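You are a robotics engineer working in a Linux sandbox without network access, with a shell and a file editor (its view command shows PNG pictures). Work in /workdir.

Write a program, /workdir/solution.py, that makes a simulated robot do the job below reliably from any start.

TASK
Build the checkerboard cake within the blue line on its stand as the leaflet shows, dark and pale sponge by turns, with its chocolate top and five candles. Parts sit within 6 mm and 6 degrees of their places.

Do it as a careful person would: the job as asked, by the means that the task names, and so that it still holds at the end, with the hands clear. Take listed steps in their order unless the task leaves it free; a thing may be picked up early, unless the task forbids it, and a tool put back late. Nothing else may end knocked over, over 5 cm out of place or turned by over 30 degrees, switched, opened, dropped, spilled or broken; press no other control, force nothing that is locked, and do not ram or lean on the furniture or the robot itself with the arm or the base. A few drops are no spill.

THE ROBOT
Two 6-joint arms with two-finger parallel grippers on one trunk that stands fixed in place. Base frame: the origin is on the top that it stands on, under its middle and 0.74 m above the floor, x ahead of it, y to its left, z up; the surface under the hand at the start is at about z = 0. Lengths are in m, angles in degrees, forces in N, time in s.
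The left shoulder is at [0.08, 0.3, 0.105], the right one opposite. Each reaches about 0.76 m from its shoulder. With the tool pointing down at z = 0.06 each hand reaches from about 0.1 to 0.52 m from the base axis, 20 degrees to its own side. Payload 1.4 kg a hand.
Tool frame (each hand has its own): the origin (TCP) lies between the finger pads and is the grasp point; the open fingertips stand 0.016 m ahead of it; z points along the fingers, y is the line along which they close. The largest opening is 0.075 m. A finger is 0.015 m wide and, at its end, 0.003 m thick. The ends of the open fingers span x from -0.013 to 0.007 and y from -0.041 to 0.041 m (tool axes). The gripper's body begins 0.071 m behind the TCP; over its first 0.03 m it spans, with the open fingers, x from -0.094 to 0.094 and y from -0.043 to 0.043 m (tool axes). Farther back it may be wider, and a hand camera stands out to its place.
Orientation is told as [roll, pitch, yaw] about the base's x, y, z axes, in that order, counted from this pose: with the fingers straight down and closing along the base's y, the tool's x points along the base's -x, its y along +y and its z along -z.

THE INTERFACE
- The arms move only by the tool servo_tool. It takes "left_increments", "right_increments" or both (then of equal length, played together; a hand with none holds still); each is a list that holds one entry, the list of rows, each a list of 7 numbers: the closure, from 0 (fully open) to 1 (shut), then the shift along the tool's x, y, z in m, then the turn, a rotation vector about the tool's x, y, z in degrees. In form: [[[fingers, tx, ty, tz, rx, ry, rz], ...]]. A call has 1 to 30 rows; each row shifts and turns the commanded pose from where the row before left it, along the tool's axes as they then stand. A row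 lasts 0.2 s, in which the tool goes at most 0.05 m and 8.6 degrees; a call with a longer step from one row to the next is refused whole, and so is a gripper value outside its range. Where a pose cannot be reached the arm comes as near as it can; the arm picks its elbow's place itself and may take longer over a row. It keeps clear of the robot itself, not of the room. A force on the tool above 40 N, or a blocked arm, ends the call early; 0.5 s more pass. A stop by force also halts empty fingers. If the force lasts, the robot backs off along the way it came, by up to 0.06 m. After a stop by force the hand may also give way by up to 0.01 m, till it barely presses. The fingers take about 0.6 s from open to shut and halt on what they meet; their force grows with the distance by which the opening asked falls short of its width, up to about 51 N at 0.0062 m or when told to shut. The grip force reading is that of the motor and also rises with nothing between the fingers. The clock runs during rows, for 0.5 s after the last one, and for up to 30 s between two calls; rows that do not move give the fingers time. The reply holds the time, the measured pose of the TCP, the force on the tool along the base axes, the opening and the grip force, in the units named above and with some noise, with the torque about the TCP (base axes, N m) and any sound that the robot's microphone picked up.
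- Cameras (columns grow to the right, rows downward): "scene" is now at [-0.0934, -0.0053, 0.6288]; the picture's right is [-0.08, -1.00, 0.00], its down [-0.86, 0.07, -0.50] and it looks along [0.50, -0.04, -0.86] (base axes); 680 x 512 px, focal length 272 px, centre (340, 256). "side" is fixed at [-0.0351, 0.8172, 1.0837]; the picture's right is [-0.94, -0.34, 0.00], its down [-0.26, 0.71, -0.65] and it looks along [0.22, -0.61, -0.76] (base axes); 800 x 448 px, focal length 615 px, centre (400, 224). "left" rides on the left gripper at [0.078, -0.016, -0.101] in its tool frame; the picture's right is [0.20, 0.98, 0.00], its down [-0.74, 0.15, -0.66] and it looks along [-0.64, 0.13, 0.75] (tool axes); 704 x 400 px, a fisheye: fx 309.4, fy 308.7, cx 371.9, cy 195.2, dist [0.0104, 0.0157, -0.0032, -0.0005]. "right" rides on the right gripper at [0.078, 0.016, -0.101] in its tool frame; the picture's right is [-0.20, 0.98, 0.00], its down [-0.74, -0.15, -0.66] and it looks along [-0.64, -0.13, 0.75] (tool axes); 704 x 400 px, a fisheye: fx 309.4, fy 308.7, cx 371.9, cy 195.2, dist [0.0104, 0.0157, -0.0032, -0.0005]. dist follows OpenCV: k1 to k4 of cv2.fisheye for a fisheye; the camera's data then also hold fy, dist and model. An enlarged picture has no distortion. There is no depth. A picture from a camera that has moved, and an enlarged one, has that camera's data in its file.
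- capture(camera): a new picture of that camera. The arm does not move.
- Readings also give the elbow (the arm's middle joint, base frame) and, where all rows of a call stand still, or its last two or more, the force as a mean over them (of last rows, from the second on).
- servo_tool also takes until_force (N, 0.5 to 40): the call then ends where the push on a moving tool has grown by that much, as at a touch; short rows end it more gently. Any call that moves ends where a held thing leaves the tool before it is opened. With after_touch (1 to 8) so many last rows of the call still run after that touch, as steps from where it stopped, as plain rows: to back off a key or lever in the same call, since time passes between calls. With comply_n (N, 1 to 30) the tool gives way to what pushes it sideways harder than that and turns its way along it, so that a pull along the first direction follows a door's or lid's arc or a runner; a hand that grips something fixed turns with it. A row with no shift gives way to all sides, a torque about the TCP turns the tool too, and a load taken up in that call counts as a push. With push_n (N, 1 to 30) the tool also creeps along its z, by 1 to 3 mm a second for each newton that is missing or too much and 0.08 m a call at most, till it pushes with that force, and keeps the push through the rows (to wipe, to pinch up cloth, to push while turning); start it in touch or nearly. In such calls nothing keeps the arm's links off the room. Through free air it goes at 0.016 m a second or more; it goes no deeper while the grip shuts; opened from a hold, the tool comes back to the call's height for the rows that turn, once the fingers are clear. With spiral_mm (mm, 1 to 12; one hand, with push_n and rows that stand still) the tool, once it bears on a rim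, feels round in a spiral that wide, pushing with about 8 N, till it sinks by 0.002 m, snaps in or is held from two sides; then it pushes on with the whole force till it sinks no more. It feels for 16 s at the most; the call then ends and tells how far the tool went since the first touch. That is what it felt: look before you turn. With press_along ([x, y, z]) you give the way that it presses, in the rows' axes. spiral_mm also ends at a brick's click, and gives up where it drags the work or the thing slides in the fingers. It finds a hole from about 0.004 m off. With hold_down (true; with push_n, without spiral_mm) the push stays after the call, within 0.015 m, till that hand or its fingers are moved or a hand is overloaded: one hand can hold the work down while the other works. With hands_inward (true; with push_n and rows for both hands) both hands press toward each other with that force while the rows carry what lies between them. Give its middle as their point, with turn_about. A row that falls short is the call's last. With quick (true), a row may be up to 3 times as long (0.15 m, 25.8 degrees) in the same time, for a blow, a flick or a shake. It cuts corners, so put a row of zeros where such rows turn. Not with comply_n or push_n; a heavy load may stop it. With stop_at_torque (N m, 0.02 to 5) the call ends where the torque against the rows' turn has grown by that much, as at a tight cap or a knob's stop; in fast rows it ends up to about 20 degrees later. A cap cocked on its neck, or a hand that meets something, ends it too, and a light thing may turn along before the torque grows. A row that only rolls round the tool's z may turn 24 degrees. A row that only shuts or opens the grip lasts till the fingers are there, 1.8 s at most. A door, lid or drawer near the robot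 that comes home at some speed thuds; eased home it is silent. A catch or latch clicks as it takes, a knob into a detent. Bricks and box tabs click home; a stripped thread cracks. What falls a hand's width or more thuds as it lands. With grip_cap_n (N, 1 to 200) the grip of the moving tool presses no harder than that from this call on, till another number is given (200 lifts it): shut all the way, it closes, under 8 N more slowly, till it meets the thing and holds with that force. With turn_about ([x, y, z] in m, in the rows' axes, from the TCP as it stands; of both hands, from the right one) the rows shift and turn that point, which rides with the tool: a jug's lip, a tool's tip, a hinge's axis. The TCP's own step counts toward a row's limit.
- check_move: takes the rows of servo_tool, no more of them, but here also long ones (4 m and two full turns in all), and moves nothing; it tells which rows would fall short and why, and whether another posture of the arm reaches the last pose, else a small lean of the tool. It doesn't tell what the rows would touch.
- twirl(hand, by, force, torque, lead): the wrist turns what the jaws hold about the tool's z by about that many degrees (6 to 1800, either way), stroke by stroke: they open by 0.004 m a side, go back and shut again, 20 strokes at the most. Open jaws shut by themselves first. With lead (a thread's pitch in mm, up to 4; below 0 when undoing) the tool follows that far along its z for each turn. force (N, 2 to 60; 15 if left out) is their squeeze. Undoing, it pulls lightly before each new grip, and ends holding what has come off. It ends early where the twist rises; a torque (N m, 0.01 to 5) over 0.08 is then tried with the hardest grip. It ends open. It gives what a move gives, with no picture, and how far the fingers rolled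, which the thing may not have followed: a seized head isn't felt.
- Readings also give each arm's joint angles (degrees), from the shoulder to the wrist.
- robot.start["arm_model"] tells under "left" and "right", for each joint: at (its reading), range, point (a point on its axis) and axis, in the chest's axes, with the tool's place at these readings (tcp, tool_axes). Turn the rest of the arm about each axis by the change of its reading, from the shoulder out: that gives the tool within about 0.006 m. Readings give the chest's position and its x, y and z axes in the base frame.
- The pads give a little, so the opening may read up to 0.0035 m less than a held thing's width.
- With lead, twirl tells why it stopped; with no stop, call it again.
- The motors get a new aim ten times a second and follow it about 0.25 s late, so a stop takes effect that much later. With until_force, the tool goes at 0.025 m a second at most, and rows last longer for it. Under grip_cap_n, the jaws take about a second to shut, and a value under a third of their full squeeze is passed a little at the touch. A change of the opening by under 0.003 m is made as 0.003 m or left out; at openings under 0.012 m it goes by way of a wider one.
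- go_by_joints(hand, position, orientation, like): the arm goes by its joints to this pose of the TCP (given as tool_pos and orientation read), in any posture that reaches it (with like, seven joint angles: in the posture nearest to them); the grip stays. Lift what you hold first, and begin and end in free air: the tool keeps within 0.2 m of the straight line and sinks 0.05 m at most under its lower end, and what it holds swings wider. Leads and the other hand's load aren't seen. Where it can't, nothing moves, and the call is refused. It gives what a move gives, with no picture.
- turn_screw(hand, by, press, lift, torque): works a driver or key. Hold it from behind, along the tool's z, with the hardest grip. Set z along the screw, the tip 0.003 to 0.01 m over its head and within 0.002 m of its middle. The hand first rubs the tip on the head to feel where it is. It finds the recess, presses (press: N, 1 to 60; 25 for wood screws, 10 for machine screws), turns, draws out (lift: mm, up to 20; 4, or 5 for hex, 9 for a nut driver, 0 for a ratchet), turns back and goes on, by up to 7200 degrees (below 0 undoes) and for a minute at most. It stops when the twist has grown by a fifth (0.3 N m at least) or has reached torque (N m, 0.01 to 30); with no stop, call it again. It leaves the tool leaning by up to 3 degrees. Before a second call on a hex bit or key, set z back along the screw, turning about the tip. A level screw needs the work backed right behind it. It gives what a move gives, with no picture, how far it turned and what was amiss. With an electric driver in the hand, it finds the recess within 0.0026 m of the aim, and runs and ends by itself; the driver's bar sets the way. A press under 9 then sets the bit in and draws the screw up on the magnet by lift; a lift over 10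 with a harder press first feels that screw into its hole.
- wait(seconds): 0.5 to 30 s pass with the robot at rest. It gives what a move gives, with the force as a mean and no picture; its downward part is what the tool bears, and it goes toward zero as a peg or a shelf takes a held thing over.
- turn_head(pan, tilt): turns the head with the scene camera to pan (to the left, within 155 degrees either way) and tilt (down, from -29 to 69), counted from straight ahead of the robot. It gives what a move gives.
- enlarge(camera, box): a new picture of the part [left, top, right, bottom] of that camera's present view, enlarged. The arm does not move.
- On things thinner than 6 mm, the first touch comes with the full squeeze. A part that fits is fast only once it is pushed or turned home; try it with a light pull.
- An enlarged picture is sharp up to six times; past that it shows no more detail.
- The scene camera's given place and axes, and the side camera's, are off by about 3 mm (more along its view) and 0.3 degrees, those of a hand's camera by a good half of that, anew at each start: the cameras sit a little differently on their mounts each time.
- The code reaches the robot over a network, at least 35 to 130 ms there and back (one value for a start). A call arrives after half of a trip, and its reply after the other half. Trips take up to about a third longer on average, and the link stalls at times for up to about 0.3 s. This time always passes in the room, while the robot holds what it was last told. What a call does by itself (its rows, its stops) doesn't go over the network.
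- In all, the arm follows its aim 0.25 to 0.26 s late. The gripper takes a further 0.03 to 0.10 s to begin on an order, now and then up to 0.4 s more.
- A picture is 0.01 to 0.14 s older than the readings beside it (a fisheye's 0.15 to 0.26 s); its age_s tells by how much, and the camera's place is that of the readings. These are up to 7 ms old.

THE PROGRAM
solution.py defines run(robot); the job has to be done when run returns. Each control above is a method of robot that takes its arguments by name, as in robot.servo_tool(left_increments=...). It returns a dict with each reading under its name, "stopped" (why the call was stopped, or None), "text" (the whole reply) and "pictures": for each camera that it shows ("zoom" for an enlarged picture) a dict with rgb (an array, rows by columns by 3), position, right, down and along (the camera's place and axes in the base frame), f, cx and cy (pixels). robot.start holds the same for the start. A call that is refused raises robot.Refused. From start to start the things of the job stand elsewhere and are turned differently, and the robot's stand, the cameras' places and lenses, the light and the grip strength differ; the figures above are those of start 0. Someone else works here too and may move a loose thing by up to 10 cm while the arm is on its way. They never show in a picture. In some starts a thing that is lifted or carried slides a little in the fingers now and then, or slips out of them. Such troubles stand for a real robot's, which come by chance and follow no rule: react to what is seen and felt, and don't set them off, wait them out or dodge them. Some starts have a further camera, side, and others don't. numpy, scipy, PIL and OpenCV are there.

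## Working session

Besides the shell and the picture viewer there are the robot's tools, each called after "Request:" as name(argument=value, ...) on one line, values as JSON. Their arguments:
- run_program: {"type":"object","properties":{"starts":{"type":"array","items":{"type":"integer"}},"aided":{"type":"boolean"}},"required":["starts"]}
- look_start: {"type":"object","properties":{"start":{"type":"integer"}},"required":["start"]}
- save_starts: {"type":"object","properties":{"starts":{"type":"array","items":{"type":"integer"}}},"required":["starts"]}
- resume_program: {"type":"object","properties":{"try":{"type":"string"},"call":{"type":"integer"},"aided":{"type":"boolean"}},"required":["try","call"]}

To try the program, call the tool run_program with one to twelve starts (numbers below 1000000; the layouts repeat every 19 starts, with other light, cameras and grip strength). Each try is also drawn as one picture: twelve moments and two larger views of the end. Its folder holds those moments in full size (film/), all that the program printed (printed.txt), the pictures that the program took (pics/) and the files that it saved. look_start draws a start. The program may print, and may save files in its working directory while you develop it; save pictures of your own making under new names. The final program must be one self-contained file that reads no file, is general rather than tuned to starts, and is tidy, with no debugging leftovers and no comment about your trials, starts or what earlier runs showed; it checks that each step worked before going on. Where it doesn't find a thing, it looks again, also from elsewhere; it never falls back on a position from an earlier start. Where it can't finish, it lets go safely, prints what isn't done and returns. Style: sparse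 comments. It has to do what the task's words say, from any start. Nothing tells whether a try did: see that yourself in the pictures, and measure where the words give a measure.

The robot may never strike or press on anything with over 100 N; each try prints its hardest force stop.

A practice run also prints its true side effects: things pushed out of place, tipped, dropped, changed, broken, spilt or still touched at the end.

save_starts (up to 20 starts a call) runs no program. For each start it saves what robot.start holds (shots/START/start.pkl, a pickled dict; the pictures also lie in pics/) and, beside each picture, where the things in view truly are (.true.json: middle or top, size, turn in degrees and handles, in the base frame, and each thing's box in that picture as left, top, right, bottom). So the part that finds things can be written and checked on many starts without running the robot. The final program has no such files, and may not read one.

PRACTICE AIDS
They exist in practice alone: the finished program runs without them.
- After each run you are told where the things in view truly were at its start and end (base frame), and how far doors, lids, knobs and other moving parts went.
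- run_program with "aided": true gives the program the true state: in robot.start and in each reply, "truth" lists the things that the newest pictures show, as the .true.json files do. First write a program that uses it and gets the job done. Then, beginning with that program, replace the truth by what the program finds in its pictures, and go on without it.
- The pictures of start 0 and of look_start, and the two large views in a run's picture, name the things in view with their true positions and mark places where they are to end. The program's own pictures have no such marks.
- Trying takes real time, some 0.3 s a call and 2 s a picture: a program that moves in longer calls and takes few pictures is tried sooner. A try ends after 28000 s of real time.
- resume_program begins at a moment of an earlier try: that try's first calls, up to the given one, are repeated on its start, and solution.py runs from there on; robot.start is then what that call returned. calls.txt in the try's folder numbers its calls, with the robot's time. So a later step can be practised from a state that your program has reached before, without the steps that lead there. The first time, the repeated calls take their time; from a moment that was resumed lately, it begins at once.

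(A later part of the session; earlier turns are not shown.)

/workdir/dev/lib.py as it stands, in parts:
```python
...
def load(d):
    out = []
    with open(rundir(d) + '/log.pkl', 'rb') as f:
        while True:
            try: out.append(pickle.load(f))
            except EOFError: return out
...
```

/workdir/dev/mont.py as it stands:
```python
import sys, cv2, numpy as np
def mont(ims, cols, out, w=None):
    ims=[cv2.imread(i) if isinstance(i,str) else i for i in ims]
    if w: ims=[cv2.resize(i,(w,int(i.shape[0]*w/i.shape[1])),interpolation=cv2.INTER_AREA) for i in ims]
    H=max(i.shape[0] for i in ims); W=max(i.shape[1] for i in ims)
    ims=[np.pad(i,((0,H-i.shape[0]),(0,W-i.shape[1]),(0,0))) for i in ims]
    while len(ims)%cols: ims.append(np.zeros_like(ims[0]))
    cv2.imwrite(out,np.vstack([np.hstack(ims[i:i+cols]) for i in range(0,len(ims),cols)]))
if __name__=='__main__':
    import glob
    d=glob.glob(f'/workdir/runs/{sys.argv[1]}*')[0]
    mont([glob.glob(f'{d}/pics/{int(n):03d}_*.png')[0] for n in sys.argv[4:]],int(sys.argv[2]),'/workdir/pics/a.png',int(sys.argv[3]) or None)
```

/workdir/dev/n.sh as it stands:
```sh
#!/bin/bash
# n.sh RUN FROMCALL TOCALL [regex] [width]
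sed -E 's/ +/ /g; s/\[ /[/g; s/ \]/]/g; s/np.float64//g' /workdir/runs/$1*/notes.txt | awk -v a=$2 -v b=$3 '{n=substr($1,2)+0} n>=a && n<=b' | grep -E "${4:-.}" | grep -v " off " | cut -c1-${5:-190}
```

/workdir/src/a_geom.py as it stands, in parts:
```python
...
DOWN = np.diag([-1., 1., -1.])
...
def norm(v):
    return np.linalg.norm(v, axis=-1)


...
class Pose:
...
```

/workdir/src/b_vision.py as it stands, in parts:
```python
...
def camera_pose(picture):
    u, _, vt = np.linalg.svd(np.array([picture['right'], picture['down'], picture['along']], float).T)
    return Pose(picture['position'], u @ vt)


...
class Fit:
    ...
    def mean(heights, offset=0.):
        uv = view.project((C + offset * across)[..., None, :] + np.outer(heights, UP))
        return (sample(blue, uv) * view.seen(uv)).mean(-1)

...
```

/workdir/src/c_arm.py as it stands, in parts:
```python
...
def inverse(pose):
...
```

```bash
cd /workdir/dev; cat > t71.py <<'EOF'
from lib import *
res=[];rot=[];gaps=[]
for d in sorted(glob.glob('/workdir/runs/043*')):
    L=load(d.split('/')[-1]); last=None; M=[]
    for n,name,kw,r in L:
        if name in('servo_tool','wait'): last=(n,r)
        if name=='capture' and last and kw['camera']=='right':
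            s=kw['camera']; R = Rotation.from_euler('xyz', last[1][f'{s}_orientation'], True).as_matrix() @ DOWN
            T=Pose(last[1][f'{s}_tool_pos'],R); m=T.inverse()*camera_pose(r['pictures'][s]); M.append((T,m,n-last[0],n))
    m0=Pose(np.median([m.p for _,m,_,_ in M],0),Rotation.from_matrix([m.R for _,m,_,_ in M]).mean().as_matrix())
    E=np.array([(m*m0.inverse()).p*1e3 for _,m,_,_ in M]); P=np.array([T.p for T,*_ in M])
    for i in range(len(M)):
        near=(norm(P-P[i])<0.03); 
        if near.sum()>=4: res.append(np.r_[E[i]-np.median(E[near],0),np.median(E[near],0),M[i][2]])
res=np.array(res); print(len(res)); print('scatter',np.percentile(norm(res[:,:3]),[50,90,99,100]),'posture bias',np.percentile(norm(res[:,3:6]),[50,90,99,100]))
print('later captures',np.percentile(norm(res[res[:,6]>1,:3]),[50,90,99,100]))
EOF
python3 t71.py; cd ..; bash dev/n.sh 043_start68 255 345 "PLAN|error|TROUB|slid|held|gripp|down" 165 | head -40
```

```text
1416
scatter [0.23 0.4  0.63 1.27] posture bias [0.16 0.36 0.65 0.93]
later captures [0.3  0.46 0.69 0.71]
c255 p104 held 0.8 76.35 [0.2 0. -0.1] [1. 1.2] [0.4 0.2 0.3] 42.2 0.91 | true [418. -71. 138.] t1 miss [1.7 3. 0.6]
c255 p104 error [-0.9 -2.2 14.2] 1.16 | true rel [0. -1. 45.] t1
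c258 p105 held 0.71 55.04 [0.1 -0. 0.] [0.6 0.4] [0.4 0.2 0.3] 42.2 0.91 | true [418. -69. 125.] t1 miss [2.1 2.9 0.3]
c260 p106 error [-1.5 0.3 0.8] 0.18 | true rel [0. 1. 32.] t1
c265 p107 slid? 0.68 52.94 [((0.69), 42), ((0.69), 55), ((0.68), 52), ((0.64), 40), ((0.64), 49), ((0.46), 28), ((0.59), 43)]
c265 p107 held 0.68 52.94 [-0. 0. -0.] [0.8 -0.] [0.4 0.2 0.3] 42.2 0.91 | true [418. -69. 124.] t1 miss [2.9 2.5 0.9]
c265 p107 error [-1.4 0.3 0.5] 0.32 | true rel [0. 1. 31.] t1
c267 p108 slid? 0.68 53.59 [((0.68), 41), ((0.68), 50), ((0.68), 53), ((0.64), 40), ((0.66), 51), ((0.53), 32), ((0.61), 45)]
c267 p108 held 0.68 53.59 [0.1 0. -0.] [0.9 -0.] [0.4 0.2 0.3] 42.2 0.91 | true [420. -70. 124.] t1 miss [2.1 3.2 0.5]
c267 p108 error [0. -1.8 -0.1] 0.39 | true rel [2. 0. 31.] t1
c272 p109 held 0.72 59.74 [-0. 0. -0.] [0.5 0.] [0.4 0.2 0.3] 42.2 0.91 | true [419. -68. 125.] t1 miss [2.8 2.7 0.5]
c272 p109 error [-0.7 0. 1.1] 0.28 | true rel [1. 2. 32.] t1
c275 p110 held 0.29 16.19 [-0.8 -0.6 -0.5] [3.8 1.7] [0.5 0.3 0.5] 38.2 0.91 | true [419. -68. 106.] t34 miss [4.5 3.5 4.9]
c275 p110 down [0.7 -0.3 0.5] 3.44 16.53 | true rel [1. 1. 13.] t34
c277 p111 slid? 0.33 28.3 [((0.54), 47), ((0.43), 37), ((0.55), 47), ((0.3), 12), ((0.65), 57), ((0.2), 11), ((0.77), 67)]
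c277 p111 held 0.77 67.12 [-5.6 0.1 4.9] [-21.1 -24.4] [0.2 0.3 0.7] 38.3 0.84 | true [420. -68. 125.] t35 miss [3.1 3.4 -0.1]
c277 p111 error [5.8 5.2 3.] 34.94 | true rel [2. 2. 32.] t35
c277 p111 TROUBLE the right hand cannot reach its goal
c280 p112 slid? 0.63 65.0 [((0.72), 77), ((0.73), 78), ((0.6), 54), ((0.64), 68), ((0.64), 62), ((0.53), 54), ((0.63), 64)]
c280 p112 held 0.73 78.47 [0.4 0.6 -0.4] [-0.1 3.8] [0.3 0.3 0.7] 38.3 0.81 | true [400. 83. 58.] t2 miss [1.3 3. 1.8]
c299 p118 [988s cpu 31] PLAN pale round right 0.86 lean 20.0 None
c311 p122 gripped 41.8 1.6
c313 p123 held 0.81 83.09 [0.1 -1.1 -0.] [1. -0.3] [0.8 0.7 0.6] 41.8 0.9 | true [401. 81. 59.] t0 miss [1.1 3. 1.]
c313 p123 slid 0.83 -0.45
c315 p124 held 0.72 64.14 [0.2 0. -0.2] [0.2 0.1] [0.3 0.3 0.3] 41.8 0.9 | true [418. -71. 140.] t1 miss [2.9 1.9 0.5]
c315 p124 error [-0.5 -2. 15.9] 0.41 | true rel [0. -1. 47.] t1
c318 p125 held 0.78 64.29 [0.1 -0. -0.1] [0.9 0.5] [0.3 0.3 0.3] 41.8 0.9 | true [418. -70. 123.] t0 miss [3.1 2.3 0.8]
c320 p126 error [-1.7 -1. -0.1] 0.48 | true rel [0. 0. 30.] t0
c322 p127 held 0.78 68.42 [0.1 -0. -0.] [0.9 0.3] [0.3 0.3 0.3] 41.8 0.9 | true [420. -70. 123.] t1 miss [2.8 2.9 0.7]
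c322 p127 error [-0.4 -0.6 0.1] 0.29 | true rel [2. 0. 30.] t1
c324 p128 held 0.19 6.21 [-0.2 0. -0.1] [1.6 0.6] [0.5 0.4 0.6] 41.8 0.9 | true [419. -71. 108.] t9 miss [2.7 3.3 1.3]
c324 p128 down [-2. -3.3 -1.7] 0.9 18.03 | true rel [1. -2. 15.] t9
c326 p129 slid? 0.73 66.2 [((0.81), 71), ((0.81), 72), ((0.81), 71), ((0.73), 66), ((0.81), 71), ((0.62), 60), ((0.59), 51)]
c326 p129 held 0.81 72.51 [-1.9 -0.1 0.4] [-5.3 -5.8] [0.6 0.5 0.3] 41.8 0.9 | true [420. -70. 130.] t10 miss [2.6 3. 0.6]
c326 p129 error [0.5 -1.5 6.9] 8.45 | true rel [2. -1. 37.] t10
c331 p130 held 0.75 45.71 [-0. -0. -0.1] [0.3 0.3] [0.3 0.3 0.5] 41.8 0.9 | true [422. -66. 122.] t1 miss [1.4 1.5 1.3]
c333 p131 error [2. 2.8 -2.2] 0.65 | true rel [4. 3. 29.] t1
c338 p132 held 0.83 49.63 [-0.1 -0. -0.1] [0.9 0.2] [0.3 0.2 0.5] 41.8 0.9 | true [419. -69. 124.] t1 miss [2.3 1.4 0.9]
c338 p132 error [-0.3 0. -0.3] 0.22 | true rel [1. 0. 31.] t1
c340 p133 held 0.56 23.33 [-0.1 -0.3 0.] [-1.1 -2.3] [0.4 0.4 0.4] 41.8 0.9 | true [419. -70. 112.] t6 miss [1.1 0.8 0.5]
```

```bash
cd /workdir; wc -l src/*; cat build.py; cat src/a_geom.py src/c_arm.py
```

```text
  160 src/a_geom.py
  386 src/b_vision.py
  251 src/c_arm.py
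  206 src/d_table.py
  512 src/e_baker.py
   20 src/z_run.py
 1535 total
import glob, sys, re, os
parts = [open(f).read().strip('\n') for f in sorted(glob.glob('/workdir/src/[a-y]_*.py'))]
mode = sys.argv[1] if len(sys.argv) > 1 else 'final'
if mode == 'final':
    text = '\n\n\n'.join(parts + [open('/workdir/src/z_run.py').read().strip('\n')]) + '\n'
    text = ''.join(l for l in text.splitlines(True) if not l.rstrip().endswith('#dev'))
else:
    text = '\n\n\n'.join(parts + [open('/workdir/dev/hooks.py').read(), open(f'/workdir/dev/{mode}.py').read()])
    if len(sys.argv) > 2:
        import pickle, base64
        f = open(glob.glob(f'/workdir/runs/{sys.argv[2]}*/log.pkl')[0], 'rb'); states = []
        try:
            while True:
                e = pickle.load(f)
                if e[1] == 'note:state': states.append((e[0], e[2]['state']))
        except EOFError: pass
        print([(n, len(s['cake']) - 1) for n, s in states])
        text += f'RESUME = {base64.b64encode(pickle.dumps(dict(states)[int(sys.argv[3])]))!r}\n'
text = text.replace('__MOST__', os.environ.get('MOST', '8')).replace('__UNTIL__', os.environ.get('UNTIL', '99'))
open('/workdir/solution.py', 'w').write(text)
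compile(text, 'solution.py', 'exec'); print(mode, text.count('\n'), 'lines')
"""Builds the checkerboard cake: three sponge layers, the chocolate top and five candles.

The head camera maps the table. Every grasp and every placement is then measured in the hand camera by fitting
the parts' known shapes to their edges, because the arms' readings are too coarse for the fits between the parts.
"""
from collections import namedtuple
from contextlib import suppress

import cv2
import numpy as np
from scipy.ndimage import gaussian_filter1d, maximum_filter
from scipy.optimize import least_squares
from scipy.spatial.transform import Rotation

UP = np.array([0., 0., 1.])
DOWN = np.diag([-1., 1., -1.])
BOARD_Z, RACK_Z, PLATE_Z = 0.014, 0.019, 0.054
LAYER, BEVEL = 0.026, 0.002
SPONGE = {'large': (0.0487, 0.072), 'small': (0.0245, 0.0474), 'round': (0., 0.0234)}
LINE_R, PLATE_R = 0.0767, 0.096
DISC_R, DISC_H, KNOB_R, KNOB_H = 0.073, 0.005, 0.019, 0.023
HOLE_R, HOLE_H, HOLE_DEPTH = 0.00433, 0.0208, 0.0158
HOLES = np.array([[0.0541 * np.cos(a), 0.0541 * np.sin(a), HOLE_H] for a in np.arange(5) * 0.4 * np.pi])
CANDLE_R, CANDLE_L, SOCKET = 0.00392, 0.07, 0.018
STRIPE, BLUE_SHARE = 0.0152, 0.6

# Upright tubes (x, y, inner radius, outer radius, foot, top) that make up each thing.
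TUBES = {kind: [(0, 0, r, R, BEVEL, LAYER - BEVEL), (0, 0, r and r + BEVEL, R - BEVEL, 0, LAYER)]
         for kind, (r, R) in SPONGE.items()}
TUBES['stand'] = [(0, 0, 0, PLATE_R, BOARD_Z - PLATE_Z, 0)]
TUBES['top'] = [(0, 0, 0, DISC_R, 0, DISC_H), (0, 0, 0, KNOB_R, 0, KNOB_H), (0, 0, 0, 0.008, 0, KNOB_H + 0.004)]
TUBES['top'] += [(x, y, 0, r, 0, h) for x, y, _ in HOLES for r, h in ((0.013, 0.013), (0.008, HOLE_H))]
TUBES['candle'] = [(0, 0, 0, CANDLE_R, 0, CANDLE_L - 0.001), (0, 0, 0, 0.0005, 0, CANDLE_L + 0.007)]
TUBES['hole'] = [(0, 0, HOLE_R, HOLE_R + 0.001, 0, HOLE_DEPTH)]
TUBES['post'] = [(0, 0, 0, 0.045, 0, 0.15)]
TUBES['holder'] = [(0, 0, 0, 0.025, BOARD_Z - RACK_Z, 0.015)]
NOUNS = {'large': 'large ring', 'small': 'small ring'}


class Trouble(Exception):
    """A step did not work."""


def norm(v):
    return np.linalg.norm(v, axis=-1)


def unit(v):
    return v / np.maximum(norm(v), 1e-12)[..., None]


def ramp(x, lo, hi):
    return np.clip((x - lo) / (hi - lo), 0, 1)


def wrap(degrees, period=360):
    return (degrees + period / 2) % period - period / 2


def turn(v):
    return Rotation.from_rotvec(v).as_matrix()


def turn_vector(R):
    return Rotation.from_matrix(R).as_rotvec()


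def angle(a, b):
    return np.degrees(np.arctan2(norm(np.cross(a, b)), np.dot(a, b)))


def align(a, b):
    """The smallest rotation that takes direction a to direction b."""
    return turn(unit(np.cross(a, b)) * np.radians(angle(a, b)))


def heading(v):
    return np.degrees(np.arctan2(v[1], v[0]))


def attitude(yaw, lean):
    """Tool axes, with the fingers leaning away from the hand's camera."""
    return Rotation.from_euler('yz', [-lean, yaw], degrees=True).as_matrix() @ DOWN


class Pose:
    def __init__(self, p, R=np.eye(3)):
        self.p, self.R = np.array(p, float), np.array(R, float)

    def __mul__(self, other):
        return Pose(self.at(other.p), self.R @ other.R)

    @property
    def axis(self):
        return self.R[:, 2]

    def at(self, points):
        return self.p + np.asarray(points) @ self.R.T

    def local(self, points):
        return (np.asarray(points) - self.p) @ np.linalg.inv(self.R).T

    def inverse(self):
        return Pose(self.local(0 * UP), np.linalg.inv(self.R))

    def shifted(self, step):
        return Pose(self.p + step, self.R)

    def spun(self, degrees):
        return Pose(self.p, self.R @ turn(UP * np.radians(degrees)))

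    def towards(self, other, share):
        return Pose(self.p + share * (other.p - self.p), self.R @ turn(share * turn_vector(self.R.T @ other.R)))


class Thing:
    """A part, with the pose of the middle of its foot (for the stand: of its plate)."""

    def __init__(self, kind, tone, pose):
        self.kind, self.tone, self.pose = kind, tone, pose

    def __str__(self):
        return f'{self.tone} {NOUNS.get(self.kind, self.kind)}' if self.tone else self.kind

    def put(self, pose):
        return Thing(self.kind, self.tone, pose)

    @property
    def radius(self):
        return TUBES[self.kind][0][3]

    def gap(self, points):
        """Distance of each point from the thing."""
        P = self.pose.local(points)
        x, y, r, R, z0, z1 = np.array(TUBES[self.kind]).T
        rho = np.hypot(P[..., :1] - x, P[..., 1:2] - y)
        side = np.maximum(rho - R, np.where(r > 0, r - rho, -1))
        along = np.maximum(P[..., 2:] - z1, z0 - P[..., 2:])
        return (np.hypot(np.maximum(side, 0), np.maximum(along, 0)) + np.minimum(np.maximum(side, along), 0)).min(-1)

    def entry(self, eye, points, slack=0.0004):
        """Where the line from the eye through each point enters the thing: 1 is at the point, infinity is never."""
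        o = self.pose.local(eye)
        dx, dy, dz = (self.pose.local(points) - o).T[..., None] + 1e-9
        x, y, r, R, z0, z1 = np.array(TUBES[self.kind]).T
        a, b = (z0 + slack - o[2]) / dz, (z1 - slack - o[2]) / dz
        flat = dx ** 2 + dy ** 2
        middle = ((x - o[0]) * dx + (y - o[1]) * dy) / flat
        miss = (o[0] + middle * dx - x) ** 2 + (o[1] + middle * dy - y) ** 2
        inner, outer = (np.sqrt(np.maximum(radius ** 2 - miss, 0) / flat) for radius in (r + slack * (r > 0), R - slack))
        start, end = np.maximum(np.minimum(a, b), middle - outer), np.minimum(np.maximum(a, b), middle + outer)
        start = np.where(abs(start - middle) < inner, middle + inner, start)
        return np.where((start < end) & (end > 0), start, np.inf).min(1)

    def hull(self):
        a = np.linspace(0, 2 * np.pi, 8 if self.kind == 'candle' else 32, endpoint=False)
        _, _, _, R, z0, z1 = TUBES[self.kind][0]
        return self.pose.at(np.vstack([np.c_[R * np.cos(a), R * np.sin(a), z + 0 * a] for z in (z0, z1)]))


# ---------------------------------------------------------------- arms

SHOULDER, LINKS, ELBOW = (0.02, 0.105), np.array([0.264, 0.2523, 0.074]), 13.75
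WRIST = np.array([-0.044, 0, -0.1663])
LIMITS = np.array([[-125, -70, 30, -80, -70, -112], [125, 110, 168, 83, 70, 112]])
SHAKE = np.outer([0.4, -0.35, 0.3, -0.25, 0.2, -0.15, 0.1, 0], [1, 1, -1.3, 1.5, 1.5, 1.5])
OPEN = 0.0755
# Cuts through a finger: place along the tool's z, extent along x, thickness.
FINGER = [(0.016, -0.004, 0.007, 0.003), (0., -0.013, 0.007, 0.006), (-0.03, -0.03, 0.004, 0.018),
          (-0.05, -0.055, 0., 0.028), (-0.07, -0.085, -0.002, 0.028)]
PAD = np.array([0.001, 0, 0.011])
TIP = np.array([0.006, 0.0015, 0.016])
# How far off the readings may be: the joints (degrees) and the arm's foot (m).
DOUBT = np.array([1, 1, 1.5, 3, 3, 3, 0.004, 0.004, 0.004])


def skeleton(q):
    """Shoulder, elbow, forearm's end and wrist, from the arm's foot."""
    slopes = np.radians(np.cumsum(q[1:4]) - [0, ELBOW, 0])
    r = np.cumsum(np.r_[SHOULDER[0], LINKS * np.sin(slopes)])
    z = np.cumsum(np.r_[SHOULDER[1], LINKS * np.cos(slopes)])
    return np.c_[r * np.cos(np.radians(q[0])), r * np.sin(np.radians(q[0])), z]


def forward(q):
    R = turn(UP * np.radians(q[0])) @ Rotation.from_euler('YXZ', [sum(q[1:4]) - 180, *q[4:]], True).as_matrix() @ DOWN
    return Pose(skeleton(q)[-1] - R @ WRIST, R)


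def inverse(pose):
    wrist = pose.at(WRIST)
    swing = heading(wrist)
    pitch, yaw, roll = Rotation.from_matrix(turn(-UP * np.radians(swing)) @ pose.R @ DOWN).as_euler('YXZ', True)
    a, b, c = LINKS
    r = norm(wrist[:2]) + c * np.sin(np.radians(pitch)) - SHOULDER[0]
    z = wrist[2] + c * np.cos(np.radians(pitch)) - SHOULDER[1]
    bend = np.arccos(np.clip((r * r + z * z - a * a - b * b) / (2 * a * b), -1, 1))
    shoulder = np.degrees(np.arctan2(r, z) - np.arctan2(b * np.sin(bend), a + b * np.cos(bend)))
    elbow = np.degrees(bend) + ELBOW
    return np.array([swing, shoulder, elbow, 180 + pitch - shoulder - elbow, yaw, roll])


def box(xs, ys, zs):
    return np.array([[x, y, z] for z in zs for x in xs for y in ys], float)


def hand_blocks(width):
    """Convex blocks that make up the fingers and the gripper's body, in the tool's axes."""
    blocks = []
    for side in (1, -1):
        cuts = [box((x0, x1), side * (width / 2 + np.array([0, t])), [z]) for z, x0, x1, t in FINGER]
        blocks += [np.vstack(pair) for pair in zip(cuts, cuts[1:])]
    half = max(0.045, width / 2 + 0.03)
    return blocks + [box((-0.094, 0.006), (-half, half), (-0.1, -0.066))]


class Arm:
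    """One arm, with a model of how its true pose differs from its readings."""

    def __init__(self, robot, side):
        self.robot, self.side = robot, side
        self.foot = np.r_[np.add(robot.start['arm_model'][side]['point'][0], robot.start['chest position'])[:2], 0]
        self.error, self.sightings = np.zeros(len(DOUBT)), []
        self.closure, self.hold, self.held, self.squash, self.bias = 0., None, None, None, np.zeros(3)
        self.read(robot.start)
        self.aim, self.sent, self.slack = self.q, self.q, np.zeros(6)
        self.read(robot.wait(seconds=1.))
        view = View(robot.capture(camera=side)['pictures'][side])
        self.mount = self.lens = self.pose.inverse() * view.pose
        self.gain = white_balance(view, self.pose.p[1])

    def read(self, reply):
        R = Rotation.from_euler('xyz', reply[f'{self.side}_orientation'], True).as_matrix() @ DOWN
        self.q = inverse(Pose(reply[f'{self.side}_tool_pos'] - self.foot, R))
        self.width = reply[f'{self.side}_width']

    def tool(self, q, error=None):
        error = self.error if error is None else error
        return forward(q + error[:6]).shifted(self.foot + error[6:])

    @property
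    def pose(self):
        return self.tool(self.q)

    @property
    def load(self):
        return self.held.put(self.pose * self.held.pose)

    def solve(self, pose, spare=0.):
        """The joint readings that put the tool there, or None."""
        q = inverse(pose.shifted(-self.foot - self.error[6:])) - self.error[:6]
        return q if (q > LIMITS[0] + spare).all() and (q < LIMITS[1] - spare).all() else None

    def reach(self, pose):
        q = self.solve(pose, -2)
        if q is None:
            raise Trouble(f'the {self.side} hand cannot reach its goal')
        return q

    def points(self, width):
        """Points on the fingers, the body and the camera, in the tool's axes."""
        blocks = hand_blocks(width)
        stalk = np.linspace([0, 0, -0.09], self.mount.p, 5)
        camera = self.mount.at(box((-0.015, 0.015), (-0.015, 0.015), (-0.028, 0.002)))
        return np.vstack([np.linspace(b[:4], b[4:], 3).reshape(-1, 3) for b in blocks] + [stalk, camera])

    def leeway(self, q):
        """How much nearer to its own shoulder and upper arm the robot would let the hand come."""
        hand = np.vstack([box((-0.085, -0.01), (-0.035, 0, 0.035), (-0.05, -0.1, -0.15)), self.mount.at(-0.01 * UP)])
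        shoulder, elbow = skeleton(q)[:2]
        arm = np.vstack([np.linspace(0 * UP, shoulder, 10), np.linspace(shoulder, elbow, 20)])
        return norm(forward(q).at(hand)[:, None] - arm).min() - 0.06

    def blocks(self):
        joints = np.vstack([0 * UP, skeleton(self.q + self.error[:6])]) + self.foot
        cube = box(*[(-0.02, 0.02)] * 3)
        links = [np.vstack([a + cube, b + cube]) for a, b in zip(joints, [*joints[1:], self.pose.at(WRIST * [1, 0, 0.6])])]
        return links + [self.pose.at(b) for b in (*hand_blocks(self.width), self.points(self.width)[-13:])]

    def view(self, picture, margin):
        aside = (forward(self.q).shifted(self.foot) * self.mount).inverse() * camera_pose(picture)
        view = View(picture, self.gain, self.pose * self.lens * aside)
        view.cover([self.pose.at(block) for block in hand_blocks(self.width)], margin)
        return view

    def look(self, *close):
        """A picture from the hand and, if any things are named, an enlarged one of these."""
        picture = self.robot.capture(camera=self.side)['pictures'][self.side]
        self.q = inverse((camera_pose(picture) * self.mount.inverse()).shifted(-self.foot))
        views = [self.view(picture, 0.002)]
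        if close:
            uv = views[0].project(np.vstack([thing.hull() for thing in close]))
            size = np.array(views[0].free.shape[::-1])
            box = [*np.clip(uv.min(0) - 20, 0, size - 60), *np.clip(uv.max(0) + 20, 60, size)]
            reply = self.robot.enlarge(camera=self.side, box=[int(v) for v in box])
            views.append(self.view(reply['pictures']['zoom'], 0.0005))
        return views

    def find_tips(self, views):
        """Corrects the camera's place on the hand by where the open fingertips stand in these pictures."""
        view, light = views[-1], np.max([view.image[..., 1] for view in views], 0)
        tips = (TIP + [0, self.width / 2, 0]) * [[1, 1, 1], [1, -1, 1]]
        across = []
        for uv in view.project(self.pose.at(tips)):
            window = uv + np.stack(np.meshgrid(*[np.arange(-15, 15, 0.25)] * 2), -1)
            patch = sample(light, window)
            dark = patch ** 2 < np.percentile(patch, 4) * np.percentile(patch[:24], 10)
            row = len(dark) - np.argmin(dark.sum(1)[::-1] >= 12)
            if row == len(dark):
                return
            ray = view.rays(window[row][dark[row]].mean(0)) @ self.pose.R
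            across.append(np.eye(3) - np.outer(ray, ray))
        place = np.linalg.solve(sum(across), sum(m @ tip for m, tip in zip(across, tips)))
        note('  tips', (place - self.mount.p) * 1e3, [round(norm(m @ (tip - place)) * 1e3, 2) for m, tip in zip(across, tips)])  #dev
        if norm(place - self.mount.p) < 0.009 and norm(across[0] @ (tips[0] - place)) < 0.0008:
            self.lens = Pose(place, self.mount.R)

    def learn(self):
        """Refines the model with the sightings of level things whose places are known."""

        def misses(x):
            rows = []
            for q, seen, true, tilt in self.sightings:
                pose = self.tool(q, x * DOUBT) * self.lens * seen
                rows += [(pose.p - true) / [0.002, 0.002, 0.0015], pose.axis[:2] / tilt]
            rows = np.concatenate(rows)
            return np.r_[rows / (1 + rows ** 2 / 9) ** 0.3, x]

        if self.sightings:
            self.error = least_squares(misses, self.error / DOUBT, max_nfev=12).x * DOUBT

    def play(self, path, **options):
        """Runs through these joint angles, one a row, and comes to rest."""
        self.aim = path[-1]
        first, *rest = np.array([*path, self.aim, self.aim]) - self.slack
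        path = np.array([*self.steps([first], 0.04, self.sent), *rest])
        for part in np.split(path, range(30, len(path), 30)):
            poses = [forward(q) for q in (self.sent, *part)]
            steps = [a.inverse() * b for a, b in zip(poses, poses[1:])]
            rows = [[self.closure, *s.p.tolist(), *np.degrees(turn_vector(s.R)).tolist()] for s in steps]
            reply = self.robot.servo_tool(**{f'{self.side}_increments': [rows]}, **options)
            self.read(reply)
            self.sent = part[-1]
            if reply['stopped'] or 'out of reach' in reply['text']:
                self.aim, self.sent, self.slack = self.q, self.q, np.zeros(6)
                raise Trouble(f'the {self.side} arm was stopped: {reply["stopped"] or "out of reach"}')

    def steps(self, goals, pace, start=None):
        """Rows from the present aim through these joint angles, at most `pace` metres each."""
        path = [self.aim if start is None else start]
        for goal in goals:
            poses = [forward(q) for q in np.linspace(path[-1], goal, 7)]
            rate = max(max(norm(b.p - a.p) / pace, norm(turn_vector(a.R.T @ b.R)) / min(4 * pace, 0.13))
                       for a, b in zip(poses, poses[1:]))
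            path += list(np.linspace(path[-1], goal, int(6 * rate) + 2)[1:])
        return path[1:]

    def line(self, goal, pace=0.012):
        start = self.tool(self.aim)
        count = int(norm(goal.p - start.p) / 0.02) + 1
        return self.steps([self.reach(start.towards(goal, share)) for share in np.linspace(0, 1, count + 1)[1:]], pace)

    def move(self, goal, pace=0.012):
        self.play(self.line(goal, pace))

    def settle(self, goal, within=0.001):
        """Moves in a line and ends with a fading shake, which frees the joints from their friction."""
        slack = self.slack
        for attempt in range(4):
            path = self.line(goal)
            self.play([*path, *(path[-1] + SHAKE)])
            if attempt and norm(self.pose.p - goal.p) > 0.015:
                self.slack = slack
                raise Trouble(f'the {self.side} hand is held up')
            miss = norm((self.pose.p - goal.p) * [1, 1, 0.4])
            note('    off', (self.pose.p - goal.p) * 1e3, self.q - self.aim, self.slack)  #dev
            self.slack = np.clip(self.slack + (0.4 if miss < 0.0015 else 0.6) * (self.q - self.aim), -4.5, 4.5)
            if miss < within:
                break

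    def ease(self, step, sway=0., pace=0.002, shake=0.5):
        """Shifts the tool slowly, with a tremble against friction and a circling that lets a part find its hole."""
        start, count = self.tool(self.aim), int(norm(step) / pace) + 1
        path = []
        for k in range(1, count + 7):
            size = min(k / 2, 1, (count + 6 - k) / 6)
            shift = min(k / count, 1) * step + size * sway * spokes(5)[k % 5]
            path.append(self.reach(start.shifted(shift)) + size * shake * SHAKE[0] * (-1) ** k)
        self.play(path)
        note('    eased', (self.pose.p - start.p - step) * 1e3, self.q - self.aim)  #dev

    def raised(self, q, level):
        """The same pose at this height, leaning out as far as the reach demands."""
        pose = self.tool(q)
        out = unit((pose.p - self.foot) * [1, 1, 0])
        for lean in np.radians(np.arange(0, 60, 2.)):
            p = np.r_[pose.p[:2], max(level, pose.p[2])] - 0.1 * lean * out * (norm(pose.p - self.foot) > 0.4)
            lifted = self.solve(Pose(p, turn(lean * np.cross(out, UP)) @ pose.R), -2)
            if lifted is not None:
                return lifted
        return q

    def fingers(self, width, force=None):
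        """Opens or shuts the fingers and waits till they stand still."""
        self.closure = float(np.clip(1 - width / OPEN, 0, 1))
        for _ in range(4):
            before = self.width
            rows = {f'{self.side}_increments': [[[self.closure, 0, 0, 0, 0, 0, 0]] * 4]}
            self.read(self.robot.servo_tool(**rows, **({'grip_cap_n': force} if force else {})))
            if min(abs(self.width - before), abs(self.width - width)) < 0.0012:
                break
```

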